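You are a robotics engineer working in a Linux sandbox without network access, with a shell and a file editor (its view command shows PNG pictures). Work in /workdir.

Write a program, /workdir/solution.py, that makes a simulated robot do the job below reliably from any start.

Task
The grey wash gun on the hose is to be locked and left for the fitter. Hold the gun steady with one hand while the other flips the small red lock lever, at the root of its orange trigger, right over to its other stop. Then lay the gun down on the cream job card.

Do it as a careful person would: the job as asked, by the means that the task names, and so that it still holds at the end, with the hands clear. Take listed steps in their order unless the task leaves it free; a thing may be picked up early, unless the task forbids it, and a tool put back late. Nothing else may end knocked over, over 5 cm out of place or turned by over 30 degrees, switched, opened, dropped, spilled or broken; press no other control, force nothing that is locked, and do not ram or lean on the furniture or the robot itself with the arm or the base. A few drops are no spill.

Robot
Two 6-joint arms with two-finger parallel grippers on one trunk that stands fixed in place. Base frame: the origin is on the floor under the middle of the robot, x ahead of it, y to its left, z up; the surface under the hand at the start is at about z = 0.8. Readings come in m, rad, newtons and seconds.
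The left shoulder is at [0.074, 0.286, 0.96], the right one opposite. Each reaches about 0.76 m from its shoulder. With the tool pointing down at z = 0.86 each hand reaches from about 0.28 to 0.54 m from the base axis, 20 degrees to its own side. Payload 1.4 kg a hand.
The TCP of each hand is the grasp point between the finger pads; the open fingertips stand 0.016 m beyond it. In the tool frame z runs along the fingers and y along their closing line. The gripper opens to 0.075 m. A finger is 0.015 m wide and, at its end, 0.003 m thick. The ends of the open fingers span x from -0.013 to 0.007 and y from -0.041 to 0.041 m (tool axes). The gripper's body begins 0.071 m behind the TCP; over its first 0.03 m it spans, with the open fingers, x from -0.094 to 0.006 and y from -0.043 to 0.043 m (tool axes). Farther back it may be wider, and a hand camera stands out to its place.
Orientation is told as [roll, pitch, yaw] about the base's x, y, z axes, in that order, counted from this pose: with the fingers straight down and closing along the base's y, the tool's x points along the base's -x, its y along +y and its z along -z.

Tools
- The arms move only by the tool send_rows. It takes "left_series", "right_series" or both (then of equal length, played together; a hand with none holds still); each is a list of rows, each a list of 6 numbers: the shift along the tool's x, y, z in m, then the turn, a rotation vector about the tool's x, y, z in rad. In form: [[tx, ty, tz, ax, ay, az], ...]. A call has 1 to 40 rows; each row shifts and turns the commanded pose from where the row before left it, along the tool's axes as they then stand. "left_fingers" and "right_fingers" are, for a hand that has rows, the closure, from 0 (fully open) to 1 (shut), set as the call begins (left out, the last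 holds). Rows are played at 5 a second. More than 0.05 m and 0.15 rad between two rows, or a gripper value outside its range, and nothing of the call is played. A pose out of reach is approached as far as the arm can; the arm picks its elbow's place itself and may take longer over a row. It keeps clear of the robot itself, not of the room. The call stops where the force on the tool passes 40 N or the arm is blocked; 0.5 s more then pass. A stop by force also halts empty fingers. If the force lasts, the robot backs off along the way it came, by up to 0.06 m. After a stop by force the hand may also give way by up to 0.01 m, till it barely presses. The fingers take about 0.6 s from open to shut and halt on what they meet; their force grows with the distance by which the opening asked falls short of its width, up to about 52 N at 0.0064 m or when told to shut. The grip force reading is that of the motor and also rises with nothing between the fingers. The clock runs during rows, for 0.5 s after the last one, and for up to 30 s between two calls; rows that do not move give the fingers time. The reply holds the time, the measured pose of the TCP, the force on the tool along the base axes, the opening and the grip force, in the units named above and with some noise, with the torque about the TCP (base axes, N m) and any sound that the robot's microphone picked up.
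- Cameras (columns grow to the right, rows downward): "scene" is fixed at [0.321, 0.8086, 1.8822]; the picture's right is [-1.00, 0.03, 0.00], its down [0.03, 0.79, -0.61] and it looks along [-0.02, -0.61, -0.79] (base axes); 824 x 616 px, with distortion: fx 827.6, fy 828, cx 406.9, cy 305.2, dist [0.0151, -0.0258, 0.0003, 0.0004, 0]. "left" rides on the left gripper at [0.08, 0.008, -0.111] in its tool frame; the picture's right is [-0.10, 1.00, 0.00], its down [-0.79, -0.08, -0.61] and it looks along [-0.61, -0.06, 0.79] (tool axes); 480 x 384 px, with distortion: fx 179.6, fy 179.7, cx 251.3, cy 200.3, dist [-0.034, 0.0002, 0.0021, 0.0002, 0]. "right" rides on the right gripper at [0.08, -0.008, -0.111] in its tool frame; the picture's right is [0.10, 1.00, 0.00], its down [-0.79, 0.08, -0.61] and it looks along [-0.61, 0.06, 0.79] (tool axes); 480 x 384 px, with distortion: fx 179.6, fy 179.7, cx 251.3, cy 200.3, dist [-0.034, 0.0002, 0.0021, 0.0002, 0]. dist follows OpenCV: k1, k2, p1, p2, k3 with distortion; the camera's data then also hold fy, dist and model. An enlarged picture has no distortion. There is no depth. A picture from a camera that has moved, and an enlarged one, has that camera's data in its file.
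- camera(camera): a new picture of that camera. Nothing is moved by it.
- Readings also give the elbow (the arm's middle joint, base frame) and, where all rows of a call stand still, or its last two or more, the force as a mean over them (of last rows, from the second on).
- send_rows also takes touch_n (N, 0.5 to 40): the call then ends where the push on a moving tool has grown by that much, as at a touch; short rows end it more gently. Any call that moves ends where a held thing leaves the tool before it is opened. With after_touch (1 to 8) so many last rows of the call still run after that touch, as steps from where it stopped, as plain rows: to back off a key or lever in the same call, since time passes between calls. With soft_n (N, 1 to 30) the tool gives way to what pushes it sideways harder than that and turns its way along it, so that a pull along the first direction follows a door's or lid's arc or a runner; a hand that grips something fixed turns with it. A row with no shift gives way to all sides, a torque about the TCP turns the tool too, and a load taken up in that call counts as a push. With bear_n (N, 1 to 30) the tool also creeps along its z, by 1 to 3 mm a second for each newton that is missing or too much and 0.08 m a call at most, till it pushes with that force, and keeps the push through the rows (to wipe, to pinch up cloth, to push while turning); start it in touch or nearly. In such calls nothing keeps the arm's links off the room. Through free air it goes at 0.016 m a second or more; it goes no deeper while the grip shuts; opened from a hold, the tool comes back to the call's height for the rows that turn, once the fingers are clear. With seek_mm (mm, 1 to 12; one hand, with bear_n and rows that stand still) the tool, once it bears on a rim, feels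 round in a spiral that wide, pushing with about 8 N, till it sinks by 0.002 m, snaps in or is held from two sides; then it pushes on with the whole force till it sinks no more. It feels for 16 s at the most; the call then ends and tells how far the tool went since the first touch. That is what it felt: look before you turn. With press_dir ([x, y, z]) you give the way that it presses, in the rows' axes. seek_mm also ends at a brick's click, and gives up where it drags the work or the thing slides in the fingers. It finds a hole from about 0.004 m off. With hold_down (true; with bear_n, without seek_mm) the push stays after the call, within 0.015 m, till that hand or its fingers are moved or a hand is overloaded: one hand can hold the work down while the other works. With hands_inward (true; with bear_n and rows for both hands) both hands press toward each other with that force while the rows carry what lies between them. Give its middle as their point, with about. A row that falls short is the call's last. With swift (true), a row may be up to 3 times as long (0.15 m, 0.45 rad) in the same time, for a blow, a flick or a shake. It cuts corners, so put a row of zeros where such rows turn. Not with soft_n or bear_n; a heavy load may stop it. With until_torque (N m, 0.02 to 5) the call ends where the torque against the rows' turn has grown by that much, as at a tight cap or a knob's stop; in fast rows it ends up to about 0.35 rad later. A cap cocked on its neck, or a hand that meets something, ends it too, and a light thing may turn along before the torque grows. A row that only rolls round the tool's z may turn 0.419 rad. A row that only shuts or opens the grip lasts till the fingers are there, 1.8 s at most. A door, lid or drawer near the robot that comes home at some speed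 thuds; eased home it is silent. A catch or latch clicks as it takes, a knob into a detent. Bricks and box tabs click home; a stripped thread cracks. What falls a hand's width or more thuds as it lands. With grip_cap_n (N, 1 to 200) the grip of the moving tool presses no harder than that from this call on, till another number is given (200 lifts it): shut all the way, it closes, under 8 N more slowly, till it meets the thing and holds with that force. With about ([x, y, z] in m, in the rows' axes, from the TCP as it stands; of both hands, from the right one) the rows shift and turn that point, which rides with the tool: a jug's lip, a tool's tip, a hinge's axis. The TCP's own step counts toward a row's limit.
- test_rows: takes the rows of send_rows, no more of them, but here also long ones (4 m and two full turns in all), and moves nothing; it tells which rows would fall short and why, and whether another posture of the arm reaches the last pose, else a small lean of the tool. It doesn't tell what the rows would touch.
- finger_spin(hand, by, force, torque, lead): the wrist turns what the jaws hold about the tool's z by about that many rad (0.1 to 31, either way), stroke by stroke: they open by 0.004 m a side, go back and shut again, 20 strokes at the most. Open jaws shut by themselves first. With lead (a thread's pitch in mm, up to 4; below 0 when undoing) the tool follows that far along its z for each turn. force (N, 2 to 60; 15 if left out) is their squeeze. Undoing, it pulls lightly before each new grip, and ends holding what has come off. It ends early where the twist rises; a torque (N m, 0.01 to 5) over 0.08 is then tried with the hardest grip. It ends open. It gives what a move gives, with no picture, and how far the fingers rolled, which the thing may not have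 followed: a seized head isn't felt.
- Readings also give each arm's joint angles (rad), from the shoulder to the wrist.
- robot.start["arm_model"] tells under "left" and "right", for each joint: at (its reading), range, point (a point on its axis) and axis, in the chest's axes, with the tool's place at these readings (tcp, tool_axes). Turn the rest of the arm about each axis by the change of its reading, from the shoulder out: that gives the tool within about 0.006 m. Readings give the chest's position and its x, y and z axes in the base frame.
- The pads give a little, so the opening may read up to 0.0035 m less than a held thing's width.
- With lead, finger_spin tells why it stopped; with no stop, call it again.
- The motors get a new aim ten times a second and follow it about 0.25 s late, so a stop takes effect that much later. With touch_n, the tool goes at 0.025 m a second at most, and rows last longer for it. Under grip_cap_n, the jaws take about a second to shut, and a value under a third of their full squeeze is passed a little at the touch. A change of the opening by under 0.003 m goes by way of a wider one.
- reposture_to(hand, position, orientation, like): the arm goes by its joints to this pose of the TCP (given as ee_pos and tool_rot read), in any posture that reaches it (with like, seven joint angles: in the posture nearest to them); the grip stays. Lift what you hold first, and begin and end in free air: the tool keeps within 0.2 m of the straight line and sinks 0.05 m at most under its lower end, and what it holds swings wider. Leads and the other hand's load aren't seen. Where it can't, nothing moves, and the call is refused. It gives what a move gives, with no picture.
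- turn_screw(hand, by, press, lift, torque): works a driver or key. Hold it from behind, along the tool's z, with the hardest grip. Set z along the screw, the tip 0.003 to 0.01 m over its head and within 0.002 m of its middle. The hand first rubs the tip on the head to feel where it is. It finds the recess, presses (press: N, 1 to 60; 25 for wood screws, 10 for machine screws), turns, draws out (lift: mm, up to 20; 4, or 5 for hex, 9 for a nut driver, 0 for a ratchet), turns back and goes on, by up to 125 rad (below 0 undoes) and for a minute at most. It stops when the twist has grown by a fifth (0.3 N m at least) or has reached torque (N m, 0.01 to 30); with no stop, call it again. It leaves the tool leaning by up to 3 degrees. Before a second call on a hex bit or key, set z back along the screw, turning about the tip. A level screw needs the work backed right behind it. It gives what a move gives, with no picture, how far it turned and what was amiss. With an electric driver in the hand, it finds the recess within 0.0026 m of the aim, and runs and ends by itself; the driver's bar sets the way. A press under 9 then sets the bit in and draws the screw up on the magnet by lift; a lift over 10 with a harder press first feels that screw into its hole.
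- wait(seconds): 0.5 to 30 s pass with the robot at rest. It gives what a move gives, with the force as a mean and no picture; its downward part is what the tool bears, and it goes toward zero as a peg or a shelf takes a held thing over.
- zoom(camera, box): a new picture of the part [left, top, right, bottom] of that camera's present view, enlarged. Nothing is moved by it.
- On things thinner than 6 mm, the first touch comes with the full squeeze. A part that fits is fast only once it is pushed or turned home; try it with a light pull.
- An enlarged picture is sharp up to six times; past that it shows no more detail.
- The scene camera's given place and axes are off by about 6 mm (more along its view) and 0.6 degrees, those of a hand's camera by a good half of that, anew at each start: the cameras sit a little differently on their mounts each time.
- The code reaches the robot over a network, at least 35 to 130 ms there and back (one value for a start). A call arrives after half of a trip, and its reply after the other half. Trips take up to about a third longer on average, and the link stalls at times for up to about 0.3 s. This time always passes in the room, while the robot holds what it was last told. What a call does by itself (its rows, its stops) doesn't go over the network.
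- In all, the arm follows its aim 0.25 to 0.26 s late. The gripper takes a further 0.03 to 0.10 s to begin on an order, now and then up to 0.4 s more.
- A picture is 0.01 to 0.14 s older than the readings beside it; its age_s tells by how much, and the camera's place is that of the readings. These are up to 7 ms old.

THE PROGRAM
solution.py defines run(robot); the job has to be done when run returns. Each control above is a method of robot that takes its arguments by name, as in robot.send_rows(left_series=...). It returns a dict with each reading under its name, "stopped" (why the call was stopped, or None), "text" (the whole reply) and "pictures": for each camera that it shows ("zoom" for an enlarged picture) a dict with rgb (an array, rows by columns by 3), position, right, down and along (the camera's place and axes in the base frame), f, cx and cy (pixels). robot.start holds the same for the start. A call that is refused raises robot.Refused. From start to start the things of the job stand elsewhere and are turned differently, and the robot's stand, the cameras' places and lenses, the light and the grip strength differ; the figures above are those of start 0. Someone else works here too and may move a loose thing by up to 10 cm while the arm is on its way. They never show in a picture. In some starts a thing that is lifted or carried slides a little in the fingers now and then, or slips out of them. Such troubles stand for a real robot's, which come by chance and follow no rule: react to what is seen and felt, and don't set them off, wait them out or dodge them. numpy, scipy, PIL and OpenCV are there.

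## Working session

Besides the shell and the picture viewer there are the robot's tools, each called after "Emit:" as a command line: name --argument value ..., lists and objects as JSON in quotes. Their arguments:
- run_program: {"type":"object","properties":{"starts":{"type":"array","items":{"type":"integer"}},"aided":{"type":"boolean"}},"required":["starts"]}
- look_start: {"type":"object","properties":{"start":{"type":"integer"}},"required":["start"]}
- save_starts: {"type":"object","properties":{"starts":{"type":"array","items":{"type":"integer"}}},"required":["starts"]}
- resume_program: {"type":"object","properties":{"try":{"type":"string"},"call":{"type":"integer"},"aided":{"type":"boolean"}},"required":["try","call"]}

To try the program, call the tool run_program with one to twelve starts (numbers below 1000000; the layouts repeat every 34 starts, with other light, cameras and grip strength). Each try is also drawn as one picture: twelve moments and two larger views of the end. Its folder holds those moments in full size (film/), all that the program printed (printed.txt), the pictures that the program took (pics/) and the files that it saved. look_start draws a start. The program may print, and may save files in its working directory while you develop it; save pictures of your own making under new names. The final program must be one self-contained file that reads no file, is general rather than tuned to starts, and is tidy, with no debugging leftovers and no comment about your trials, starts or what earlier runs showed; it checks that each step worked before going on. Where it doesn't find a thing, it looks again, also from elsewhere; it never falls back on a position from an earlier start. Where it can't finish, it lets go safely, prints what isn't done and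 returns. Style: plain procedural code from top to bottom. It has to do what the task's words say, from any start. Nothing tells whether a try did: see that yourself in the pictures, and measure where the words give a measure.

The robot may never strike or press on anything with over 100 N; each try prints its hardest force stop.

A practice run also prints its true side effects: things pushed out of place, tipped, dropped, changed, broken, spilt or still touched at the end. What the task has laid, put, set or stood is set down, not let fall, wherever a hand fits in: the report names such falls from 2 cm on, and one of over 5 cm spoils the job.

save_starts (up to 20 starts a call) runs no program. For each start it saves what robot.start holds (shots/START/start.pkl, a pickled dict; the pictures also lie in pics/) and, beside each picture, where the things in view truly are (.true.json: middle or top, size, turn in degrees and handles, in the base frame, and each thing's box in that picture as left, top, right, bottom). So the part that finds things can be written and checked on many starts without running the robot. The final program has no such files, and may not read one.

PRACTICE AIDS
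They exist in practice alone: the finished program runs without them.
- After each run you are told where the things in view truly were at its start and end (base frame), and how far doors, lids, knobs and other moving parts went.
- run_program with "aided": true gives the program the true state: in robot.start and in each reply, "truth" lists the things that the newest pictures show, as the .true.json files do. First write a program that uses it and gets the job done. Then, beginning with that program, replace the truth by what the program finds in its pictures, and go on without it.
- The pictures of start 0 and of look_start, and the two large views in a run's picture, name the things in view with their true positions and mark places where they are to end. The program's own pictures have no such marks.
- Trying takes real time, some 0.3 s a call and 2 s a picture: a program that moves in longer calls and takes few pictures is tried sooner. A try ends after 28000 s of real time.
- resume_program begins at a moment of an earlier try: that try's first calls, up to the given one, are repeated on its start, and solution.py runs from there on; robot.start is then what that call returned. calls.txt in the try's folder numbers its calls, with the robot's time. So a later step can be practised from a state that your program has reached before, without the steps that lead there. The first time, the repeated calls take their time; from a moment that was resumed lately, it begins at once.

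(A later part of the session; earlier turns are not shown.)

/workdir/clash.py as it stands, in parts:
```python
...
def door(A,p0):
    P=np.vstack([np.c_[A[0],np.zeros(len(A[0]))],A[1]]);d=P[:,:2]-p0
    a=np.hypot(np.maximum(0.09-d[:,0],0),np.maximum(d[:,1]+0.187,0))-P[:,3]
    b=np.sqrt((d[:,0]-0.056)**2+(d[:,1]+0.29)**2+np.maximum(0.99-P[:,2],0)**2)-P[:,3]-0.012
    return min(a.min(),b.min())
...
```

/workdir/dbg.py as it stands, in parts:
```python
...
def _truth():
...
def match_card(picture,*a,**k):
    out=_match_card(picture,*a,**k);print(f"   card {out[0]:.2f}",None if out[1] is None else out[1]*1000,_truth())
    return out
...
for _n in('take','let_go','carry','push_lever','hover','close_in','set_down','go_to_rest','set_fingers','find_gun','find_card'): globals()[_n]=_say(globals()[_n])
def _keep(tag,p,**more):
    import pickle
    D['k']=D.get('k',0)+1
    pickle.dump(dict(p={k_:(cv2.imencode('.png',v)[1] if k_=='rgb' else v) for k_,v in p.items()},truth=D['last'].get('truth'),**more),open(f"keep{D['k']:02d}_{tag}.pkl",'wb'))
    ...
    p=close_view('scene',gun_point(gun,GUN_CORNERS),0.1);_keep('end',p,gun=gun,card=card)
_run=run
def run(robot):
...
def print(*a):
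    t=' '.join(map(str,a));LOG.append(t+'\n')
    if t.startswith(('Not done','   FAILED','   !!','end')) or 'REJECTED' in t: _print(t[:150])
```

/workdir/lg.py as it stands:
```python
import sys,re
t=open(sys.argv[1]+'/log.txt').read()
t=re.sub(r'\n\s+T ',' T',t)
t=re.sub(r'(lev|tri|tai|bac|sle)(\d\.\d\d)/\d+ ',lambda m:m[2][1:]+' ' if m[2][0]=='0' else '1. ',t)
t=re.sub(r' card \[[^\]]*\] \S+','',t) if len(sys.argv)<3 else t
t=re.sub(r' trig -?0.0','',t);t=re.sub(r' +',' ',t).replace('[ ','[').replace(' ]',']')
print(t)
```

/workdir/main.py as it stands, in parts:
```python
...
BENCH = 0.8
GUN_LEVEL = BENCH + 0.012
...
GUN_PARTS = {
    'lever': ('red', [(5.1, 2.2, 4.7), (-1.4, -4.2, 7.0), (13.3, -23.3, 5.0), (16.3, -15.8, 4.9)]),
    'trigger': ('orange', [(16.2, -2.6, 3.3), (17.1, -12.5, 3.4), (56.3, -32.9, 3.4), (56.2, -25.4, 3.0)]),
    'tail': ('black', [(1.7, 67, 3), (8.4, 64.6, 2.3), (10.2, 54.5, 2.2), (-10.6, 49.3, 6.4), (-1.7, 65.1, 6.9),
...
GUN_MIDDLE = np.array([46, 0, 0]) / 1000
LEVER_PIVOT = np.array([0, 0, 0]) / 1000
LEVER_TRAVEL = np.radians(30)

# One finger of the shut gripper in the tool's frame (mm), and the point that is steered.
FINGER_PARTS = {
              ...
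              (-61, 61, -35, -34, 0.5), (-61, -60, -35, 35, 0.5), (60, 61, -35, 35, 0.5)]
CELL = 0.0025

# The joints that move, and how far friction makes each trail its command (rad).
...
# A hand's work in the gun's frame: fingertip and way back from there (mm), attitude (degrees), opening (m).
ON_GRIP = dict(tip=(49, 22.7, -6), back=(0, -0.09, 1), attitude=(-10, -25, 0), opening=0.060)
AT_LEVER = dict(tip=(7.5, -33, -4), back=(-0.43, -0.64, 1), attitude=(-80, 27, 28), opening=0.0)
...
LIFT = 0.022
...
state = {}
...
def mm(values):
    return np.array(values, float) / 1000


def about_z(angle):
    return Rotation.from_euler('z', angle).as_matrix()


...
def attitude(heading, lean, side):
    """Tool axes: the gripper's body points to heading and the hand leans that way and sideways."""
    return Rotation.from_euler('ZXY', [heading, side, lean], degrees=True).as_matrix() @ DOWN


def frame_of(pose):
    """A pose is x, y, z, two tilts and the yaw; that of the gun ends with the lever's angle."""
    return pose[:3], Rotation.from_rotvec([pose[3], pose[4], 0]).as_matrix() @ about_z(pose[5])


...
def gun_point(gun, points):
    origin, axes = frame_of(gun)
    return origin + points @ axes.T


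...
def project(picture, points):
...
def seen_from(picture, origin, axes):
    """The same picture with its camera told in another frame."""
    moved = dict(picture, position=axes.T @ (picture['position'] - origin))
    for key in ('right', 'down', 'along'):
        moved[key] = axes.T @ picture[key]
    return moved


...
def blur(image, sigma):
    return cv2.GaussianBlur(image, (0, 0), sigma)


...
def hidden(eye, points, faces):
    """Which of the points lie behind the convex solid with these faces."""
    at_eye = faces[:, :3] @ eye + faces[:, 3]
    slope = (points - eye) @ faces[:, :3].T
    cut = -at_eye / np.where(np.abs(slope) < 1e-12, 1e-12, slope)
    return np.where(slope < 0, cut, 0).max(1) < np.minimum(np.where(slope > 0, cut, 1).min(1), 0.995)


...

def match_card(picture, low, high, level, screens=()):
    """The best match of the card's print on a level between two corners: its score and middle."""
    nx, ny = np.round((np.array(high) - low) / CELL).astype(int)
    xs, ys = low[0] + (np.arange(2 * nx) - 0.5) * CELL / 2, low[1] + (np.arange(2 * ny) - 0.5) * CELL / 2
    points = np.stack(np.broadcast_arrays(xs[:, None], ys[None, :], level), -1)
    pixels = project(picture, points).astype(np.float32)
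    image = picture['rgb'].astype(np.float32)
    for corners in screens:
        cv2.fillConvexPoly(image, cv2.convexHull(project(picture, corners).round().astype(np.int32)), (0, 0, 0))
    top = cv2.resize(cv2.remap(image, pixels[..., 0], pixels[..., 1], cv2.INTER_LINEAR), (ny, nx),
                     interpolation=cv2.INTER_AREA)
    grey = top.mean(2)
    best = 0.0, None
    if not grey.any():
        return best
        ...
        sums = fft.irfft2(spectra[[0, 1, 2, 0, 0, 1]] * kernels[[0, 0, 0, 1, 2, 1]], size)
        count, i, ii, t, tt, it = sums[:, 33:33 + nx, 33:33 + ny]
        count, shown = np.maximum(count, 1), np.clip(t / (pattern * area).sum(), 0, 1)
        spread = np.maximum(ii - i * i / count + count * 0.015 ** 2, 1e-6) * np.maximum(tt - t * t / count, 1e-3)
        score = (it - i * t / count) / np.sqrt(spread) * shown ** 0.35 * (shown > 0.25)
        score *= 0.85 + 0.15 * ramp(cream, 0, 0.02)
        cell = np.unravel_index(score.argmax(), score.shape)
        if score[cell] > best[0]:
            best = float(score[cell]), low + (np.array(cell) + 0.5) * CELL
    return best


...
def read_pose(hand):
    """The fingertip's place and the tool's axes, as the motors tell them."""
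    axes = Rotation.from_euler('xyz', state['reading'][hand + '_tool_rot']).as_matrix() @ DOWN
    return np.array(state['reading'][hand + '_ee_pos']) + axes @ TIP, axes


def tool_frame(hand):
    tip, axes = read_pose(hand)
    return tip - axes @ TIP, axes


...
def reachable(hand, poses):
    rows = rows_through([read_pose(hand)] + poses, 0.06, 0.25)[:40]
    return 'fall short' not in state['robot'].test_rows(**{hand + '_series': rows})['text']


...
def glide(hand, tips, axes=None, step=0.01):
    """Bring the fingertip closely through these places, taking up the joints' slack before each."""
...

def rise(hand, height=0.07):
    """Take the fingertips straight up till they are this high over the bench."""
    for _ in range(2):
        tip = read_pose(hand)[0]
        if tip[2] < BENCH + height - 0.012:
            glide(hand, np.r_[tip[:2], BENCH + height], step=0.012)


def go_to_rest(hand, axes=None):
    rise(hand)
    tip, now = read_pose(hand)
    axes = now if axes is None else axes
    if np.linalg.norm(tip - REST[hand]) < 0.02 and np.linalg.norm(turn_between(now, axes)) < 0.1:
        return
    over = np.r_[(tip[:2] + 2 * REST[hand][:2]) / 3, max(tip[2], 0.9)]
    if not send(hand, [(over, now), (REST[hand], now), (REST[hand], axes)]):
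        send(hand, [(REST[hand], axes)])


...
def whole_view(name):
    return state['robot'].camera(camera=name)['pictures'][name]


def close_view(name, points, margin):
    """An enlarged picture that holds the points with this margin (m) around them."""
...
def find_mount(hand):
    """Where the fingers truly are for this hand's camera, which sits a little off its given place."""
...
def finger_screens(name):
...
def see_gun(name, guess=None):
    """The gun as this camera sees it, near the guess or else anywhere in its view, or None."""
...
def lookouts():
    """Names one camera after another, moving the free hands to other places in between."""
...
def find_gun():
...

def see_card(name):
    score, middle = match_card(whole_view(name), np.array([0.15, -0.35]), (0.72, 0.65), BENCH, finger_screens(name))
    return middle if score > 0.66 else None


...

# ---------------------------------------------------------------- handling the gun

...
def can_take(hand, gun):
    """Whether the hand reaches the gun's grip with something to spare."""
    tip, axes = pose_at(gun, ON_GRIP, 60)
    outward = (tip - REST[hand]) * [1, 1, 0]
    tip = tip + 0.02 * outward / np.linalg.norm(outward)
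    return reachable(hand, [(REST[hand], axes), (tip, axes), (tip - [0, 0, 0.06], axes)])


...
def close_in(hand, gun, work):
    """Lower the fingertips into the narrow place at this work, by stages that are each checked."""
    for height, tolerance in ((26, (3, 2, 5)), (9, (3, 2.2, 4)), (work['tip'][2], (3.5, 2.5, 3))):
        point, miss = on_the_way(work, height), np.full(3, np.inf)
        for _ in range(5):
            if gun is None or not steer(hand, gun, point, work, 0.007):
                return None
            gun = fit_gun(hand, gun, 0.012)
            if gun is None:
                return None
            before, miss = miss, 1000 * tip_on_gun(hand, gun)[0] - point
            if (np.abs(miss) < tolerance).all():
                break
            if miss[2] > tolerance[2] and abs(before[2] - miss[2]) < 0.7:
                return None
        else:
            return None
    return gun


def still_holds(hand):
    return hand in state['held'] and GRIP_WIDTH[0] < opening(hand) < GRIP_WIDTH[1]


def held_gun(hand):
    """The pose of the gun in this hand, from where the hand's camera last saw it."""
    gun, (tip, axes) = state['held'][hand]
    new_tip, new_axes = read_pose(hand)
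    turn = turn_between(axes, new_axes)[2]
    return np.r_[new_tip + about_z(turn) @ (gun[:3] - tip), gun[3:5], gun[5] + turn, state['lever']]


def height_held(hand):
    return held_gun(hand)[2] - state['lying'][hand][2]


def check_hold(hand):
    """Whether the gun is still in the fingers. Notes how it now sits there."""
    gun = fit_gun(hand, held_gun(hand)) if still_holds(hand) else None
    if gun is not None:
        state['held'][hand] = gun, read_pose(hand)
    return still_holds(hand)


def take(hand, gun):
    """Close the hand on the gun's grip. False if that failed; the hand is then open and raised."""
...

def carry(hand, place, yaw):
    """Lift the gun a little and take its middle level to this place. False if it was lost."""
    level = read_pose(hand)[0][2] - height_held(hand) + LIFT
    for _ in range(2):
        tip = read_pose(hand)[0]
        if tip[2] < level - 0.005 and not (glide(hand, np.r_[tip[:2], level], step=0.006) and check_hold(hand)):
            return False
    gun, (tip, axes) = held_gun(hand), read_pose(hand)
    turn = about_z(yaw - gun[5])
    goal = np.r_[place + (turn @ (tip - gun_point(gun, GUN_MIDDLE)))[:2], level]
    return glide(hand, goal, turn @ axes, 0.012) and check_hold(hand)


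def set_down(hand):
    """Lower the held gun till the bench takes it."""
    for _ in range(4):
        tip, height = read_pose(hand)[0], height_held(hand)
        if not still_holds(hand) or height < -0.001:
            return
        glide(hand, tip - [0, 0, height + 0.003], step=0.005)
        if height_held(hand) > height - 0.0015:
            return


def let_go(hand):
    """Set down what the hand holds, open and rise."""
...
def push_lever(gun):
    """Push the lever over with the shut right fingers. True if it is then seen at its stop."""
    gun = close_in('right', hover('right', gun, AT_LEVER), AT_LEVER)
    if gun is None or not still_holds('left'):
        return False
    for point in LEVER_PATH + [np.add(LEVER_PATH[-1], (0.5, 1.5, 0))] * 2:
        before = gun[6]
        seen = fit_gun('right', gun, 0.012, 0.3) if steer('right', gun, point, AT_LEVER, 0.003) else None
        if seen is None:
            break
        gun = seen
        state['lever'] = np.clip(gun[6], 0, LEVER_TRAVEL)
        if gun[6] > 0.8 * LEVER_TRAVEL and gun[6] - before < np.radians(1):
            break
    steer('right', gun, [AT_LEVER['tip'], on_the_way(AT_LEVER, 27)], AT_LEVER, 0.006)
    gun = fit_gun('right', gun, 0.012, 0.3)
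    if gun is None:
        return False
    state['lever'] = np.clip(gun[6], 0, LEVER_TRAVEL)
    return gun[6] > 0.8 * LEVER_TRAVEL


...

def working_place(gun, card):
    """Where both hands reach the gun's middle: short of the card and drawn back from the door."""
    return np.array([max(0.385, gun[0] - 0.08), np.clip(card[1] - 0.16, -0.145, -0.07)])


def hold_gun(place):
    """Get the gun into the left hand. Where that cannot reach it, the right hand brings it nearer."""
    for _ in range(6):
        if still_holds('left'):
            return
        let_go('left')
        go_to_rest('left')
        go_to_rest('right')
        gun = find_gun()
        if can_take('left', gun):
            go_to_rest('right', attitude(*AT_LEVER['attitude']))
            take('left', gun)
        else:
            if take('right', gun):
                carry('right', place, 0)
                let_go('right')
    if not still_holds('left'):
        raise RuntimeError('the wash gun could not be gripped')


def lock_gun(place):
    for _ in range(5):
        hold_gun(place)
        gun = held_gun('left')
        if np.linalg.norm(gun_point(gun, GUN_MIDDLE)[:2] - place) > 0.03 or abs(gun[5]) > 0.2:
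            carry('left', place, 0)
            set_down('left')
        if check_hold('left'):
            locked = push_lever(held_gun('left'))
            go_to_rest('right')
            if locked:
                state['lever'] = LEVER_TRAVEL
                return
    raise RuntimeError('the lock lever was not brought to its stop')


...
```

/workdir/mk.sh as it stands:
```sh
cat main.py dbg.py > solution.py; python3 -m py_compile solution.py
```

```bash
cd /workdir; cat > ed.py <<'EOF'
class Ed:
    def __init__(s,f='main.py'): s.f=f;s.s=open(f).read()
    def rep(s,a,b):
        assert s.s.count(a)==1,(s.s.count(a),a)
        s.s=s.s.replace(a,b)
    def cut(s,a,b,new):
        i=s.s.index(a);j=s.s.index(b,i) if b else len(s.s);s.s=s.s[:i]+new+s.s[j:]
    def save(s): open(s.f,'w').write(s.s)
EOF
python3 - <<'EOF'
from ed import Ed
e=Ed();rep=e.rep;cut=e.cut
rep("[(5.1, 2.2, 4.7), (-1.4, -4.2, 7.0), (13.3, -23.3, 5.0), (16.3, -15.8, 4.9)]","[(5.6, 2.0, 4.6), (-1.4, -4.6, 6.7), (13.2, -23.4, 4.9), (16.3, -16.2, 4.6)]")
rep("[(16.2, -2.6, 3.3), (17.1, -12.5, 3.4), (56.3, -32.9, 3.4), (56.2, -25.4, 3.0)]","[(16.1, -2.9, 3.5), (17.2, -12.8, 3.3), (56.0, -32.8, 3.5), (55.6, -25.8, 3.5)]")
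rep("LEVER_PIVOT = np.array([0, 0, 0]) / 1000","LEVER_PIVOT = np.array([1.1, -1.3, 0]) / 1000")
rep("LEVER_TRAVEL = np.radians(30)\n","LEVER_TRAVEL = np.radians(30)\nLEVER_AT_STOP = np.radians(28)\n")
rep("tip=(49, 22.7, -6), back=(0, -0.09, 1)","tip=(49, 23, -8.3), back=(0, -0.08, 1)")
rep("(work['tip'][2], (3.5, 2.5, 3))","(work['tip'][2], (3.5, 2.5, 1.8))")
# card print
rep('''"""The best match of the card's print on a level between two corners: its score and middle."""''','''"""The best match of the card's print on the bench: its score and its pose, or None."""''')
rep("def match_card(picture, low, high, level, screens=()):","def match_card(picture, screens):")
rep("    nx, ny = np.round((np.array(high) - low) / CELL).astype(int)\n","    low, high = CARD_AREA\n    nx, ny = np.round((high - low) / CELL).astype(int)\n")
rep("ys[None, :], level), -1)\n    pixels = project(picture, points).astype(np.float32)\n    image","ys[None, :], BENCH), -1)\n    pixels = project(picture, points).astype(np.float32)\n    image")
rep("best = float(score[cell]), low + (np.array(cell) + 0.5) * CELL\n    return best\n",'''best = float(score[cell]), np.r_[low + (np.array(cell) + 0.5) * CELL, GUN_LEVEL, 0, 0, yaw]
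    return best


def bench_marks(picture, half):
    """Places and looks of the marks on the bench, in a picture that is told in a lying thing's frame."""
    steps = np.arange(-half, half, 0.0005)
    points = np.stack(np.broadcast_arrays(steps[:, None], steps[None, :], BENCH - GUN_LEVEL), -1)
    pixels = project(picture, points).astype(np.float32)
    top = cv2.remap(blur(picture['rgb'].astype(np.float32).mean(2), 0.6), pixels[..., 0], pixels[..., 1],
                    cv2.INTER_LINEAR)
    top = np.clip(top * 200 / max(np.percentile(top, 80), 40), 0, 255).astype(np.uint8)
    marks, looks = cv2.SIFT_create(contrastThreshold=0.02).detectAndCompute(top, None)
    if not marks:
        return np.zeros((0, 2)), np.zeros((0, 128), np.float32)
    return np.array([mark.pt[::-1] for mark in marks]) * 0.0005 - half, looks
''')
rep("CELL = 0.0025\n","CARD_HALF = (0.062, 0.037)\nCARD_AREA = np.array([(0.15, -0.35), (0.72, 0.65)])\nCELL = 0.0025\n")
cut("def see_card(name):","# ---------------------------------------------------------------- handling the gun",'''def marks_around(name, pose, half):
    origin, axes = frame_of(pose)
    return bench_marks(seen_from(close_view(name, origin[None], 1.1 * half), origin, axes), half)


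def find_card():
    """The card's middle. Also notes the marks of its print, by which it is known when half hidden."""
    for name in lookouts():
        score, card = match_card(whole_view(name), finger_screens(name))
        if score > 0.66:
            places, looks = marks_around(name, card, 0.085)
            inside = (np.abs(places) < CARD_HALF).all(1)
            state['print'] = places[inside], looks[inside]
            return card[:2]
    raise RuntimeError('the job card was not found')


def follow_card(name, pose):
    """The card's middle as this camera sees it near a pose that lies on the bench, or None."""
    (print_places, print_looks), (places, looks) = state['print'], marks_around(name, pose, 0.19)
    if min(len(print_looks), len(looks)) < 7:
        return None
    pairs = np.array([(best.queryIdx, best.trainIdx) for best, second in cv2.BFMatcher().knnMatch(print_looks, looks, 2)
                      if best.distance < 0.8 * second.distance])
    if len(pairs) < 7:
        return None
    move, agreeing = cv2.estimateAffinePartial2D(1000 * print_places[pairs[:, 0]], 1000 * places[pairs[:, 1]],
                                                 ransacReprojThreshold=2)
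    if move is None or agreeing.sum() < 7 or abs(np.hypot(*move[0, :2]) - 1) > 0.15:
        return None
    return gun_point(pose, mm([*move[:, 2], 0]))[:2]


''')
cut("def rise(","def go_to_rest",'''def rise(hand, way=(0, 0, 1)):
    """Take the fingertips this way till they are clear of what lies on the bench."""
    for _ in range(3):
        tip = read_pose(hand)[0]
        if tip[2] < BENCH + 0.058:
            glide(hand, tip + np.divide(way, way[2]) * (BENCH + 0.07 - tip[2]), step=0.012)


''')
cut("def carry(","def set_down",'''def carry(hand, place):
    """Lift the gun a little and take its middle level to this place. False if it did not get there."""
    for _ in range(2):
        short = LIFT - height_held(hand)
        if short > 0.005 and not (glide(hand, read_pose(hand)[0] + [0, 0, short], step=0.006) and check_hold(hand)):
            return False
    gun, (tip, axes) = held_gun(hand), read_pose(hand)
    for yaw in (0, -0.3, 0.3, -0.6, 0.6, 0):
        turn = about_z(yaw - gun[5])
        goal = np.r_[place + (turn @ (tip - gun_point(gun, GUN_MIDDLE)))[:2], tip[2] + LIFT - height_held(hand)]
        if reachable(hand, [(goal, turn @ axes)]):
            break
    return glide(hand, goal, turn @ axes, 0.012) and check_hold(hand)


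''')
rep("if gun[6] > 0.8 * LEVER_TRAVEL and gun[6] - before","if gun[6] > LEVER_AT_STOP and gun[6] - before")
rep("    return gun[6] > 0.8 * LEVER_TRAVEL","    return gun[6] > LEVER_AT_STOP")
cut("def working_place",None,'''def working_place(gun, card):
    """Where both hands reach the gun's middle: short of the card and drawn back from the door."""
    return np.array([max(0.38, gun[0] - 0.085), np.clip(card[1] - 0.14, -0.10, -0.07)])


def hold_gun(place):
    """Get the gun into the left hand. Where that cannot reach it, the right hand brings it nearer."""
    for _ in range(10):
        if still_holds('left'):
            return
        let_go('left')
        clear_view()
        gun = find_gun()
        clear_view()
        if can_take('left', gun) or not can_take('right', gun):
            take('left', gun)
        elif take('right', gun):
            carry('right', place)
            let_go('right')
    if not still_holds('left'):
        raise RuntimeError('the wash gun could not be gripped')


def clear_view():
    go_to_rest('left')
    go_to_rest('right')


def lock_gun(place):
    """Hold the gun at the working place with the left hand and flip its lever with the right."""
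    for _ in range(8):
        hold_gun(place)
        gun = held_gun('left')
        if np.linalg.norm(gun_point(gun, GUN_MIDDLE)[:2] - place) > 0.03 or abs(gun[5]) > 0.15:
            if not carry('left', place):
                continue
            set_down('left')
        go_to_rest('right', attitude(*AT_LEVER['attitude']))
        if check_hold('left'):
            locked = push_lever(held_gun('left'))
            rise('right', read_pose('right')[1][:, 2])
            go_to_rest('right')
            if locked:
                state['lever'] = LEVER_TRAVEL
                return
    raise RuntimeError('the lock lever was not brought to its stop')


def card_from_gun(gun):
    """The way from the lying gun's middle to that of the card, or None if too little of the card shows."""
    for name in ('scene', 'left'):
        seen = see_gun(name, gun)
        card = None if seen is None else follow_card(name, seen)
        if card is not None:
            return card - gun_point(seen, GUN_MIDDLE)[:2]
    return None


def lay_on_card(place, card):
    """Carry the gun to the card, which is looked for again on the way, and lay it down there."""
    for _ in range(8):
        hold_gun(place)
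        seen = follow_card('scene', np.r_[card, GUN_LEVEL, 0, 0, 0])
        card = card if seen is None else seen
        if not carry('left', card - [0, 0.115]):
            continue
        seen = follow_card('scene', np.r_[card, GUN_LEVEL, 0, 0, 0])
        card = card if seen is None else seen
        ahead = gun_point(held_gun('left'), GUN_MIDDLE)[:2] + [0, 0.08]
        seen = follow_card('left', on_bench_below('left', ahead))
        if not carry('left', card if seen is None else seen):
            continue
        let_go('left')
        go_to_rest('left')
        gun = find_gun()
        middle, off = gun_point(gun, GUN_MIDDLE)[:2], card_from_gun(gun)
        card = card if off is None else middle + off
        if np.linalg.norm(card - middle) < (0.04 if off is None else 0.022):
            return gun
    raise RuntimeError('the gun does not lie on the job card')


def on_bench_below(hand, place):
    """A pose on the bench at this place, sloped as the carrying hand's camera sees the bench."""
    gun = held_gun(hand)
    below = np.r_[gun[:2], state['lying'][hand][2:5], 0]
    return np.r_[gun_point(below, np.r_[place - gun[:2], 0]), below[3:]]


def run(robot):
    state.clear()
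    state.update({'robot': robot, 'reading': robot.start, 'lever': 0.0, 'held': {}, 'lying': {},
                  'slack': {}, 'mount': {}, 'lens': {'scene': robot.start['pictures']['scene']}})
    for hand in ('left', 'right'):
        state['slack'][hand] = np.zeros(6)
        state['lens'][hand] = seen_from(robot.start['pictures'][hand], *tool_frame(hand))
        state['mount'][hand] = find_mount(hand)
    try:
        gun = find_gun()
        card = find_card()
        place = working_place(gun, card)
        lock_gun(place)
        lay_on_card(place, card)
    except (RuntimeError, robot.Refused) as trouble:
        print('Not done:', trouble)
        for hand in ('right', 'left'):
            let_go(hand)
''')
e.save()
d=Ed('dbg.py')
d.rep("None if out[1] is None else out[1]*1000,_truth())","None if out[1] is None else (out[1][:2]*1000,np.degrees(out[1][5])),_truth())")
d.cut("def _keep(","_run=run",'''_follow_card=follow_card
def follow_card(name,pose):
    out=_follow_card(name,pose);print('   follow',name,None if out is None else out*1000,'marks',len(state['print'][0]),_truth());return out
_card_from_gun=card_from_gun
def card_from_gun(gun):
    out=_card_from_gun(gun);print('   off',None if out is None else out*1000);return out
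''')
d.rep("'   !!','end')","'   !!','end','   off')")
d.save()
EOF
sh mk.sh
```

```text
(no output)
```

Emit:
run_program --starts '[15,22,27,31,12,2]' --aided true

```text
start 15: the program ran to its end; ended at 203 s after 245 calls; force stops 0; side effects: none; picture: runs/012_start15/film.png
truly, at the start (base frame, m): wash gun middle [0.509, -0.178, 0.811], turned -120.0 degrees; trigger lock middle [0.455, -0.179, 0.812], turned to 0.0 degrees (shut 0.0, open 30.0); job card middle [0.502, 0.016, 0.8], turned 35.0 degrees; wash gun trigger middle [0.486, -0.186, 0.812], turned to -0.0 degrees (shut 0.0, open 14.0); sponge middle [0.37, -0.54, 0.816]; spray bottle middle [0.4, -0.68, 0.935], turned -70.0 degrees
truly, at the end (base frame, m): wash gun middle [0.502, -0.092, 0.811], turned -172.0 degrees; trigger lock middle [0.453, -0.081, 0.812], turned to 30.0 degrees (shut 0.0, open 30.0); job card middle [0.502, 0.016, 0.8], turned 35.0 degrees; wash gun trigger middle [0.479, -0.097, 0.812], turned to -0.0 degrees (shut 0.0, open 14.0); sponge middle [0.37, -0.54, 0.816]; spray bottle trigger middle [0.387, -0.646, 1.025], turned to -0.0 degrees (shut 0.0, open 20.0); pin rack middle [0.715, 0.32, 0.812], turned -90.0 degrees
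truly, parts that move: trigger lock turns from 0 (shut) to 30 (open) degrees: 0 at the start, 0 to 30 on the way, 30 at the end; wash gun trigger turns from 0 (shut) to 14 (open) degrees: -0 at the start, -0 to -0 on the way, -0 at the end; spray bottle trigger turns from 0 (shut) to 20 (open) degrees: -0 at the start, -0 to -0 on the way, -0 at the end
that pose from this posture; short by 0.006 m and
   FAILED carry
   !! ["left hand out of reach, approached as far as the arm can: row 3 (row 3: the arm can't take that pose from this posture; short by 0.007 m and 0
   !! ["left hand out of reach, approached as far as the arm can: row 2 (row 2: the arm can't take that pose from this posture; short by 0.009 m and 0
   !! ["left hand out of reach, approached as far as the arm can: row 3 (row 3: the arm can't take that pose from this posture; short by 0.01 m and 0.
   !! ["left hand out of reach, approached as far as the arm can: row 3 (row 3: the arm can't take that pose from this posture; short by 0.01 m and 0.
   !! ["left hand out of reach, approached as far as the arm can: row 3 (row 3: the arm can't take that pose from this posture; short by 0.011 m and 0
   !! ["left hand out of reach, approached as far as the arm can: row 11 (row 11: the arm can't take that pose from this posture; short by 0.005 m and
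   FAILED carry
   !! ["left hand out of reach, approached as far as the arm can: row 2 (row 2: the arm can't take that pose from this posture; short by 0.011 m and 0
   FAILED carry
   !! ["left hand out of reach, approached as far as the arm can: row 2 (row 2: the arm can't take that pose from this posture; short by 0.009 m and 0
   FAILED carry
   !! ["left hand out of reach, approached as far as the arm can: row 2 (row 2: the arm can't take that pose from this posture; short by 0.009 m and 0
   FAILED carry
   !! ["left hand out of reach, approached as far as the arm can: row 3 (row 3: the arm can't take that pose from this posture; short by 0.007 m and 0
   FAILED carry
   !! ["left hand out of reach, approached as far as the arm can: row 4 (row 4: the arm can't take that pose from this posture; short by 0.005 m and 0
   FAILED carry
   !! ["left hand out of reach, approached as far as the arm can: row 2 (row 2: the arm can't take that pose from this posture; short by 0.011 m and 0
   FAILED carry
Not done: the gun does not lie on the job card
   !! ["left hand out of reach, approached as far as the arm can: row 5 (row 5: the arm can't take that pose from this posture; short by 0.012 m and 0
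   !! ["left hand out of reach, approached as far as the arm can: row 3 (row 3: the arm can't take that pose from this posture; short by 0.01 m and 0.
   !! ["left hand out of reach, approached as far as the arm can: row 3 (row 3: the arm can't take that pose from this posture; short by 0.009 m and 0
end 203.3

start 22: the program ran to its end; ended at 109 s after 116 calls; force stops 0; side effects: none; picture: runs/012_start22/film.png
truly, at the start (base frame, m): wash gun middle [0.559, -0.128, 0.811], turned -120.0 degrees; trigger lock middle [0.505, -0.129, 0.812], turned to 0.0 degrees (shut 0.0, open 30.0); job card middle [0.547, 0.149, 0.8], turned -84.0 degrees; spray bottle trigger middle [0.437, -0.596, 1.025], turned to -0.0 degrees (shut 0.0, open 20.0); sponge middle [0.42, -0.49, 0.816]; spray bottle middle [0.45, -0.63, 0.935], turned -70.0 degrees; wash gun trigger middle [0.536, -0.136, 0.812], turned to -0.0 degrees (shut 0.0, open 14.0)
truly, at the end (base frame, m): wash gun middle [0.564, 0.125, 0.812], turned -141.0 degrees; trigger lock middle [0.519, 0.148, 0.812], turned to 30.0 degrees (shut 0.0, open 30.0); job card middle [0.549, 0.147, 0.8], turned -85.0 degrees; sponge middle [0.42, -0.49, 0.816]; wash gun trigger middle [0.54, 0.127, 0.812], turned to -0.0 degrees (shut 0.0, open 14.0); spray bottle trigger middle [0.437, -0.596, 1.025], turned to -0.0 degrees (shut 0.0, open 20.0); spray bottle middle [0.45, -0.63, 0.935], turned -70.0 degrees
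truly, parts that move: trigger lock turns from 0 (shut) to 30 (open) degrees: 0 at the start, 0 to 30 on the way, 30 at the end; spray bottle trigger turns from 0 (shut) to 20 (open) degrees: -0 at the start, -0 to -0 on the way, -0 at the end; wash gun trigger turns from 0 (shut) to 14 (open) degrees: -0 at the start, -0 to -0 on the way, -0 at the end
   off [-3.8  6.9]
end 108.3

start 27: the program ran to its end; ended at 176 s after 219 calls; force stops 0; side effects: none; picture: runs/012_start27/film.png
truly, at the start (base frame, m): wash gun middle [0.459, -0.128, 0.811], turned -120.0 degrees; trigger lock middle [0.405, -0.128, 0.812], turned to 0.0 degrees (shut 0.0, open 30.0); job card middle [0.323, 0.288, 0.8], turned -117.0 degrees; spray bottle trigger middle [0.337, -0.596, 1.025], turned to -0.0 degrees (shut 0.0, open 20.0); sponge middle [0.32, -0.49, 0.816]; spray bottle middle [0.35, -0.63, 0.935], turned -70.0 degrees; wash gun trigger middle [0.436, -0.136, 0.812], turned to -0.0 degrees (shut 0.0, open 14.0); rag middle [0.34, -0.842, 0.803]
truly, at the end (base frame, m): wash gun middle [0.458, -0.129, 0.811], turned -120.0 degrees; trigger lock middle [0.404, -0.129, 0.812], turned to 0.0 degrees (shut 0.0, open 30.0); job card middle [0.323, 0.288, 0.8], turned -117.0 degrees; wash gun trigger middle [0.435, -0.137, 0.812], turned to -0.0 degrees (shut 0.0, open 14.0); sponge middle [0.32, -0.49, 0.816]; pin rack middle [0.665, 0.37, 0.812], turned -90.0 degrees
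truly, parts that move: trigger lock turns from 0 (shut) to 30 (open) degrees: 0 at the start, 0 to 0 on the way, 0 at the end; spray bottle trigger turns from 0 (shut) to 20 (open) degrees: -0 at the start, -0 to -0 on the way, -0 at the end; wash gun trigger turns from 0 (shut) to 14 (open) degrees: -0 at the start, -0 to -0 on the way, -0 at the end
   FAILED close_in
   FAILED take
   FAILED close_in
   FAILED take
   FAILED close_in
   FAILED take
   FAILED close_in
   FAILED take
   FAILED close_in
   FAILED take
   FAILED close_in
   FAILED take
   FAILED close_in
   FAILED take
   FAILED close_in
   FAILED take
   FAILED close_in
   FAILED take
   FAILED close_in
   FAILED take
Not done: the wash gun could not be gripped
end 176.1

start 31: the program ran to its end; ended at 131 s after 137 calls; force stops 0; side effects: none; picture: runs/012_start31/film.png
truly, at the start (base frame, m): wash gun middle [0.509, -0.178, 0.811], turned -120.0 degrees; trigger lock middle [0.455, -0.179, 0.812], turned to 0.0 degrees (shut 0.0, open 30.0); job card middle [0.395, 0.025, 0.8], turned 89.0 degrees; wash gun trigger middle [0.486, -0.186, 0.812], turned to -0.0 degrees (shut 0.0, open 14.0); sponge middle [0.37, -0.54, 0.816]; spray bottle middle [0.4, -0.68, 0.935], turned -70.0 degrees
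truly, at the end (base frame, m): wash gun middle [0.418, 0.006, 0.812], turned -143.0 degrees; trigger lock middle [0.368, 0.01, 0.812], turned to 30.0 degrees (shut 0.0, open 30.0); job card middle [0.396, 0.021, 0.8], turned 89.0 degrees; wash gun trigger middle [0.395, -0.002, 0.812], turned to -0.0 degrees (shut 0.0, open 14.0); sponge middle [0.37, -0.54, 0.816]; spray bottle middle [0.4, -0.68, 0.935], turned -70.0 degrees
truly, parts that move: trigger lock turns from 0 (shut) to 30 (open) degrees: 0 at the start, 0 to 30 on the way, 30 at the end; wash gun trigger turns from 0 (shut) to 14 (open) degrees: -0 at the start, -0 to -0 on the way, -0 at the end
   FAILED close_in
   FAILED take
   off [-8.7  4.9]
end 129.2

start 12: the program ran to its end; ended at 170 s after 178 calls; force stops 0; side effects: none; picture: runs/012_start12/film.png
truly, at the start (base frame, m): wash gun middle [0.509, -0.078, 0.811], turned -120.0 degrees; trigger lock middle [0.455, -0.079, 0.812], turned to 0.0 degrees (shut 0.0, open 30.0); job card middle [0.491, 0.353, 0.8], turned 178.0 degrees; spray bottle trigger middle [0.387, -0.546, 1.025], turned to -0.0 degrees (shut 0.0, open 20.0); sponge middle [0.37, -0.44, 0.816]; spray bottle middle [0.4, -0.58, 0.935], turned -70.0 degrees; wash gun trigger middle [0.486, -0.086, 0.812], turned to -0.0 degrees (shut 0.0, open 14.0); rag middle [0.39, -0.792, 0.803]
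truly, at the end (base frame, m): wash gun middle [0.514, 0.326, 0.812], turned -152.0 degrees; trigger lock middle [0.468, 0.346, 0.812], turned to 30.0 degrees (shut 0.0, open 30.0); job card middle [0.492, 0.354, 0.8], turned 176.0 degrees; sponge middle [0.37, -0.44, 0.816]; wash gun trigger middle [0.49, 0.326, 0.812], turned to -0.0 degrees (shut 0.0, open 14.0)
truly, parts that move: trigger lock turns from 0 (shut) to 30 (open) degrees: 0 at the start, 0 to 30 on the way, 30 at the end; spray bottle trigger turns from 0 (shut) to 20 (open) degrees: -0 at the start, -0 to -0 on the way, -0 at the end; wash gun trigger turns from 0 (shut) to 14 (open) degrees: -0 at the start, -0 to -0 on the way, -0 at the end
   FAILED close_in
   FAILED take
   FAILED close_in
   FAILED take
   FAILED close_in
   FAILED take
   off [-13.2  11.4]
end 168.2

start 2: the program ran to its end; ended at 115 s after 113 calls; force stops 0; side effects: none; picture: runs/012_start2/film.png
truly, at the start (base frame, m): wash gun middle [0.509, -0.128, 0.811], turned -120.0 degrees; trigger lock middle [0.455, -0.129, 0.812], turned to 0.0 degrees (shut 0.0, open 30.0); job card middle [0.505, 0.274, 0.8], turned 18.0 degrees; wash gun trigger middle [0.486, -0.136, 0.812], turned to -0.0 degrees (shut 0.0, open 14.0); sponge middle [0.37, -0.49, 0.816]
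truly, at the end (base frame, m): wash gun middle [0.529, 0.251, 0.812], turned -142.0 degrees; trigger lock middle [0.483, 0.27, 0.812], turned to 30.0 degrees (shut 0.0, open 30.0); job card middle [0.507, 0.274, 0.8], turned 7.0 degrees; wash gun trigger middle [0.505, 0.25, 0.812], turned to -0.0 degrees (shut 0.0, open 14.0); sponge middle [0.37, -0.49, 0.816]
truly, parts that move: trigger lock turns from 0 (shut) to 30 (open) degrees: 0 at the start, 0 to 30 on the way, 30 at the end; wash gun trigger turns from 0 (shut) to 14 (open) degrees: -0 at the start, -0 to -0 on the way, -0 at the end
   look36 scene REJECTED [474.3 272.5 811.2] [ 0.   0.2 -8.5 30. ] lev0.38/72 tri0.15/128 tai0.05/85 bac0.54/95 sle0.07/95
   off [-10.7  10. ]
end 113.8
```

```bash
cd /workdir; python3 lg.py runs/012_start27 | cut -c1-190 | head -60; echo ======; python3 lg.py runs/012_start12 | cut -c1-190 | grep -B14 "FAILED close_in" | head -70;  echo ======; python3 lg.py runs/012_start31 | cut -c1-190 | grep -B14 "FAILED close_in"
```

```text
0.0 > find_gun
 look1 scene [396.1 -113.8 816.2] [-1.5 0.1 0.7 -0.] .79 .85 .55 .49 .77 T[399. -119. 812.] ax [0.01, 0.01] lock 0.0 yaw -0 foot 0.798
0.0 > find_card
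 card 0.83 (array([318.8, 291.2]), np.float64(246.00000000000003)) T [399. -119. 812.] ax [0.01, 0.01] lock 0.0 yaw -0 foot 0.798
0.0 > let_go left
0.0 > go_to_rest left
4.0 > go_to_rest right
6.6 > find_gun
 look2 scene [396.1 -113.8 816.3] [-1.4 0. 0.6 -0.] .84 .85 .56 .52 .78 T[399. -119. 812.] ax [0.01, 0.01] lock 0.0 yaw -0 foot 0.798
6.6 > go_to_rest left
6.6 > go_to_rest right
 unreachable left_series left hand would fall short: row 8 (row 8: the arm can't take that pose from this posture; short by 0.009 m and 0.0 rad; another posture of the arm reaches the last p
6.6 > take right
6.6 > hover right
 look3 right [395.6 -107. 809.1] [2. 2.2 -3.6 -0.] .58 .88 .79 .88 .87 tip [46.1 11.2 64.5] att [-6. -2. -27.] T[399. -119. 812.] ax [0.01, 0.01] lock 0.0 yaw -0 foot 0.798
9.7 > close_in right
11.9 glide right [447.6 -92.1 835.3] err [-2.3 -1. -0.7] F [2.4, 1.4, 1.5] w 0.0598 
 look4 right [396.2 -111. 808.6] [2.1 2.2 -4.3 0.] .60 .89 .89 .90 .80 tip [47.1 22.4 25.4] att [-9. -0. -25.] T[399. -119. 812.] ax [0.01, 0.01] lock 0.0 yaw -0 foot 0.798
13.2 glide right [447. -95.4 835.1] err [1.6 0.8 -0.5] F [-0.3, 1.6, 0.4] w 0.0598 
 look5 right [396.6 -111.2 808.7] [2.4 2.2 -4.1 0.] .60 .87 .87 .90 .82 tip [50.2 21.3 25.4] att [-10. 0. -25.] T[399. -119. 812.] ax [0.01, 0.01] lock 0.0 yaw -0 foot 0.798
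14.8 glide right [447.4 -94.1 818.2] err [0.4 0.5 1.8] F [0.7, 2.3, 3.5] w 0.0598 
 look6 right [396.6 -112.5 808.2] [2.6 1.9 -4. 0.] .62 .86 .90 .88 .79 tip [49.9 22.9 10.9] att [-10. -0. -25.] T[399. -119. 812.] ax [0.01, 0.01] lock 0.0 yaw -0 foot 0.798
16.4 glide right [446.9 -93.4 800.8] err [0.7 0.4 2.] F [0.5, 0.3, 3.6] w 0.0601 
 look7 right [397.1 -113. 807.7] [2.7 2.1 -4.1 0.] .66 .96 .91 .90 .73 tip [49.7 23.4 -5.8] att [-10. -0. -25.] T[399. -119. 812.] ax [0.01, 0.01] lock 0.0 yaw -0 foot 0.798
17.6 glide right [446.9 -93.3 800.2] err [0.7 0.5 2.4] F [1.5, 1.4, 4.9] w 0.0599 
 look8 right [397.2 -112.9 807.8] [2.7 2.2 -4.2 0.] .62 .95 .89 .90 .73 tip [49.6 23.5 -5.8] att [-10. 0. -25.] T[399. -119. 812.] ax [0.01, 0.01] lock 0.0 yaw -0 foot 0.798
 FAILED close_in
17.6 > let_go right
20.0 glide right [447.6 -92.8 870.] err [-1.1 -0.5 -7.8] F [-0.7, -0.4, -1.9] w 0.0598 
 FAILED take
20.0 > let_go left
20.0 > go_to_rest left
20.0 > go_to_rest right
22.8 > find_gun
 look9 scene [396.2 -113.7 816.5] [-1.4 0.1 0.6 -0.] .83 .86 .56 .50 .77 T[399. -119. 812.] ax [0.01, 0.01] lock 0.0 yaw -0 foot 0.798
22.8 > go_to_rest left
22.8 > go_to_rest right
 unreachable left_series left hand would fall short: row 8 (row 8: the arm can't take that pose from this posture; short by 0.009 m and 0.0 rad; another posture of the arm reaches the last p
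22.8 > take right
22.8 > hover right
 look10 right [394.6 -108. 809.3] [2.2 2.4 -3.6 -0.] .64 .89 .91 .88 .89 tip [40.5 13.3 59.7] att [-6. -2. -27.] T[399. -119. 812.] ax [0.01, 0.01] lock 0.0 yaw -0 foot 0.798
25.9 > close_in right
28.2 glide right [446.7 -93. 835.6] err [2.2 0.9 3.3] F [0.2, 1.8, 1.1] w 0.0598 
 look11 right [396.4 -111. 808.4] [2.2 2.2 -4.1 0.] .80 .87 .90 .90 .85 tip [50.2 23.7 29.9] att [-9. 1. -25.] T[399. -119. 812.] ax [0.01, 0.01] lock 0.0 yaw -0 foot 0.798
29.5 glide right [447.4 -95.4 834.9] err [1. 0.2 -1.4] F [-0.6, -1.1, 1.9] w 0.0598 
 look12 right [396.3 -111.7 808.4] [2.3 2.2 -4.1 0.] .63 .87 .89 .90 .81 tip [50.3 21. 24.7] att [-10. -0. -25.] T[399. -119. 812.] ax [0.01, 0.01] lock 0.0 yaw -0 foot 0.798
31.1 glide right [447.1 -94.6 817.9] err [-0.8 -0.7 -0.6] F [-1.1, -0.1, 3.3] w 0.0598 
 look13 right [396.4 -112.1 808.2] [2.6 2. -4.1 0.] .62 .87 .90 .92 .77 tip [48.7 20.8 8.2] att [-10. -1. -24.] T[399. -119. 812.] ax [0.01, 0.01] lock 0.0 yaw -0 foot 0.798
32.8 glide right [446.7 -93. 800.7] err [-0.6 0.7 1.7] F [-1.8, -1.8, 4.8] w 0.0598 
 look14 right [396.8 -111.4 807.7] [2.5 2.2 -4.1 0.] .65 .91 .91 .89 .73 tip [48.7 22.3 -6.] att [-10. 0. -25.] T[399. -119. 812.] ax [0.01, 0.01] lock 0.0 yaw -0 foot 0.798
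34.1 glide right [446.5 -91.6 800.1] err [-0.5 -0.8 2.5] F [-4.1, -3.3, 3.5] w 0.0599 
 look15 right [396.7 -111.7 807.9] [2.6 2.1 -4. 0.] .64 .92 .91 .90 .74 tip [48.6 22.5 -6.1] att [-10. 0. -25.] T[399. -119. 812.] ax [0.01, 0.01] lock 0.0 yaw -0 foot 0.798
 FAILED close_in
34.1 > let_go right
36.3 glide right [446. -92.4 870.] err [1.2 1.1 -7.6] F [2.2, 1.1, -2.7] w 0.0603 
 FAILED take
36.3 > let_go left
36.3 > go_to_rest left
36.3 > go_to_rest right
39.1 > find_gun
======
13.6 glide right [497.2 -41.2 822.1] err [0.4 2.1 -0.7] F [0.2, -0.7, 1.0] w 0.0601 
 look5 right [444.9 -58.6 815.9] [-0.5 -0.3 -2.3 0.] .64 .88 .86 .93 .82 tip [49.7 24.3 8.1] att [-10. -1. -25.] T[449. -69. 812.] ax [0.01, 0.01] lock 0.0 yaw -0 foot 0.798
15.2 glide right [496.8 -41.7 822.3] err [-2.4 -2.1 -3.2] F [8.2, 6.8, -0.3] w 0.0601 
 look6 right [446.2 -60.6 817.2] [-0.9 0.2 -3. 0.] .67 .87 .91 .92 .79 tip [44.9 21.9 5.1] att [-9. 0. -25.] T[449. -69. 812.] ax [0.01, 0.01] lock 0.0 yaw -0 foot 0.798
16.4 glide right [498.4 -44.3 823.] err [2.6 1.5 4.6] F [-5.0, -3.2, -0.7] w 0.0601 
 look7 right [446.2 -60.6 815.8] [-0.5 -0.2 -2.4 0.] .57 .86 .88 .89 .84 tip [51.8 22.7 14.5] att [-11. -0. -25.] T[449. -69. 812.] ax [0.01, 0.01] lock 0.0 yaw -0 foot 0.798
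17.8 glide right [498.1 -43.7 822.1] err [-2.3 -1.2 -4.4] F [4.1, 3.3, -1.2] w 0.0601 
 look8 right [446.2 -60.6 816.7] [-0.9 0.2 -3. 0.] .70 .86 .88 .92 .79 tip [46.5 20.8 4.2] att [-10. 0. -25.] T[449. -69. 812.] ax [0.01, 0.01] lock 0.0 yaw -0 foot 0.798
19.1 glide right [498.4 -44.3 822.5] err [0.9 0.2 3.4] F [-5.1, -4.2, -0.1] w 0.0601 
 look9 right [446. -60.4 816.1] [-0.4 -0.1 -2.5 0.] .63 .86 .89 .93 .83 tip [50.4 21.2 12.5] att [-10. -0. -25.] T[449. -69. 812.] ax [0.01, 0.01] lock 0.0 yaw -0 foot 0.798
20.7 glide right [498. -42.2 805.] err [0.6 0.7 1.1] F [4.3, 2.6, 3.8] w 0.0602 
 look10 right [445.5 -59.7 815.8] [-0.5 0.3 -2.7 0.] .65 .92 .90 .90 .77 tip [50. 23.4 -6.4] att [-10. 0. -25.] T[449. -69. 812.] ax [0.01, 0.01] lock 0.0 yaw -0 foot 0.798
21.9 glide right [497.6 -41.9 804.3] err [0.2 1.2 1.8] F [-1.2, -1.3, 1.1] w 0.0602 
 look11 right [445. -58.8 815.7] [-0.5 0.3 -2.6 0.] .65 .91 .90 .91 .77 tip [49.7 23.2 -6.5] att [-10. 0. -25.] T[449. -69. 812.] ax [0.01, 0.01] lock 0.0 yaw -0 foot 0.798
 FAILED close_in
--
27.2 > go_to_rest right
 unreachable left_series left hand would fall short: row 8, 9 (row 8: the arm can't take that pose from this posture; short by 0.02 m and 0.0 rad; another posture of the arm reaches the last
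27.2 > take right
27.2 > hover right
 look13 right [445.8 -58.8 816.4] [-1. -0.1 -2.3 -0.] .64 .92 .81 .89 .84 tip [53.5 12.4 59.5] att [-7. 1. -24.] T[449. -69. 812.] ax [0.01, 0.01] lock 0.0 yaw -0 foot 0.798
31.4 > close_in right
33.4 glide right [497.7 -42.1 839.5] err [-0.2 -1. 1.2] F [-1.3, -1.3, 0.8] w 0.0602 
 look14 right [445.1 -58.7 816.] [-0.9 -0. -2.4 0.] .60 .87 .82 .91 .85 tip [49.5 19.8 27.6] att [-10. -0. -25.] T[449. -69. 812.] ax [0.01, 0.01] lock 0.0 yaw -0 foot 0.798
35.3 glide right [497.1 -41.4 822.1] err [-0.2 1.2 -0.3] F [5.2, 2.0, 1.1] w 0.0602 
 look15 right [444.5 -58.4 815.9] [-0.4 -0.2 -2.3 0.] .67 .87 .90 .93 .82 tip [49.4 22.9 8.5] att [-10. -1. -25.] T[449. -69. 812.] ax [0.01, 0.01] lock 0.0 yaw -0 foot 0.798
37.0 glide right [496.6 -40. 805.] err [-0.3 0.4 1.1] F [-0.2, 0.9, 3.0] w 0.0601 
 look16 right [445.1 -59.1 815.7] [-0.5 0.3 -2.6 0.] .66 .94 .90 .93 .75 tip [48. 24.5 -6.3] att [-10. 0. -25.] T[449. -69. 812.] ax [0.01, 0.01] lock 0.0 yaw -0 foot 0.798
38.4 glide right [497.2 -41.2 804.2] err [0.4 0.5 1.9] F [-6.3, -3.9, 2.9] w 0.0601 
 look17 right [445.8 -60.3 815.5] [-0.5 0.4 -2.8 -0.] .66 .92 .91 .92 .76 tip [48.5 24.9 -6.2] att [-9. 0. -25.] T[449. -69. 812.] ax [0.01, 0.01] lock 0.0 yaw -0 foot 0.798
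 FAILED close_in
--
43.8 > go_to_rest right
 unreachable left_series left hand would fall short: row 8, 9 (row 8: the arm can't take that pose from this posture; short by 0.02 m and 0.0 rad; another posture of the arm reaches the last
43.8 > take right
43.8 > hover right
 look19 right [445.6 -58.9 816.3] [-1. -0.1 -2.3 -0.] .63 .92 .79 .89 .85 tip [55.1 12.7 54.5] att [-7. 1. -24.] T[449. -69. 812.] ax [0.01, 0.01] lock 0.0 yaw -0 foot 0.798
48.2 > close_in right
50.2 glide right [497.5 -42.4 839.5] err [-0.9 -1.8 -0.3] F [-0.6, 0.2, 0.9] w 0.0601 
 look20 right [445.3 -58.6 816.2] [-0.9 -0.1 -2.4 -0.] .61 .89 .80 .91 .85 tip [48.6 18.8 25.8] att [-10. -0. -24.] T[449. -69. 812.] ax [0.01, 0.01] lock 0.0 yaw -0 foot 0.798
51.9 glide right [497.2 -41.4 822.3] err [2.3 0.4 1.8] F [0.3, 0.3, 1.3] w 0.0601 
 look21 right [444.9 -58.4 815.9] [-0.4 -0.2 -2.2 0.] .59 .85 .86 .93 .83 tip [51.6 22.2 10.8] att [-10. -0. -26.] T[449. -69. 812.] ax [0.01, 0.01] lock 0.0 yaw -0 foot 0.798
53.6 glide right [496.9 -40. 805.] err [0.6 0.6 1.2] F [0.9, 0.1, 3.3] w 0.06 
 look22 right [444.5 -58.3 815.6] [-0.5 0.4 -2.5 0.] .67 .92 .90 .92 .76 tip [49.9 23.9 -6.2] att [-10. 0. -26.] T[449. -69. 812.] ax [0.01, 0.01] lock 0.0 yaw -0 foot 0.798
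54.9 glide right [496.6 -40.2 804.] err [1.4 -0.6 2.] F [-1.9, -1.7, 1.8] w 0.06 
 look23 right [445.5 -59.8 815.7] [-0.5 0.3 -2.8 0.] .65 .94 .91 .92 .76 tip [49.2 24.2 -6.4] att [-10. 0. -26.] T[449. -69. 812.] ax [0.01, 0.01] lock 0.0 yaw -0 foot 0.798
 FAILED close_in
======
39.0 > take left
39.0 > hover left
 look14 left [340.2 -83.7 809.8] [1.2 -1.2 9.5 0.] .92 .89 .64 .85 .93 tip [41.5 4.9 66.9] att [-7. -2. -24.] T[346. -94. 812.] ax [0.01, 0.01] lock 0.0 yaw 12 foot 0.798
42.6 > close_in left
45.2 glide left [392. -58.5 839.6] err [-1.2 -1.5 -4.2] F [2.6, -5.4, 1.4] w 0.0598 
 look15 left [341.1 -85.2 808.4] [2.1 -0.9 10.1 0.] .91 .84 .87 .88 .90 tip [46.3 20.2 22.5] att [-11. -1. -25.] T[346. -94. 812.] ax [0.01, 0.01] lock 0.0 yaw 12 foot 0.798
46.7 glide left [393.3 -58.2 821.9] err [2.5 -2.2 6.3] F [-5.5, 8.7, -0.5] w 0.0598 
 look16 left [340.7 -86.1 808.4] [2.2 -0.8 10.2 0.] .90 .86 .86 .90 .89 tip [51.4 19.6 15.2] att [-10. -1. -26.] T[346. -94. 812.] ax [0.01, 0.01] lock 0.0 yaw 12 foot 0.798
48.1 glide left [393. -58.8 822.] err [0.6 0.9 1.] F [0.5, -1.0, 2.3] w 0.0598 
 look17 left [340. -86.4 808.6] [2.2 -0.8 10. 0.] .90 .87 .89 .90 .86 tip [50.3 22.6 9.9] att [-10. 0. -25.] T[346. -94. 812.] ax [0.01, 0.01] lock 0.0 yaw 12 foot 0.798
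49.8 glide left [392.2 -57.7 804.8] err [-0.6 0.3 1.8] F [1.3, -0.9, 2.5] w 0.0598 
 look18 left [339.3 -88.1 808.2] [2.6 -0.9 10. 0.] .92 .96 .90 .91 .83 tip [49.1 24.4 -6.5] att [-10. -0. -25.] T[346. -94. 812.] ax [0.01, 0.01] lock 0.0 yaw 12 foot 0.798
51.2 glide left [391.8 -58.7 804.8] err [1. 1.5 2.1] F [-0.4, -0.6, 2.0] w 0.0598 
 look19 left [339.5 -87.9 808.] [2.6 -0.8 10. 0.] .92 .95 .90 .91 .84 tip [50. 24.2 -6.1] att [-10. 0. -25.] T[346. -94. 812.] ax [0.01, 0.01] lock 0.0 yaw 12 foot 0.798
 FAILED close_in
```

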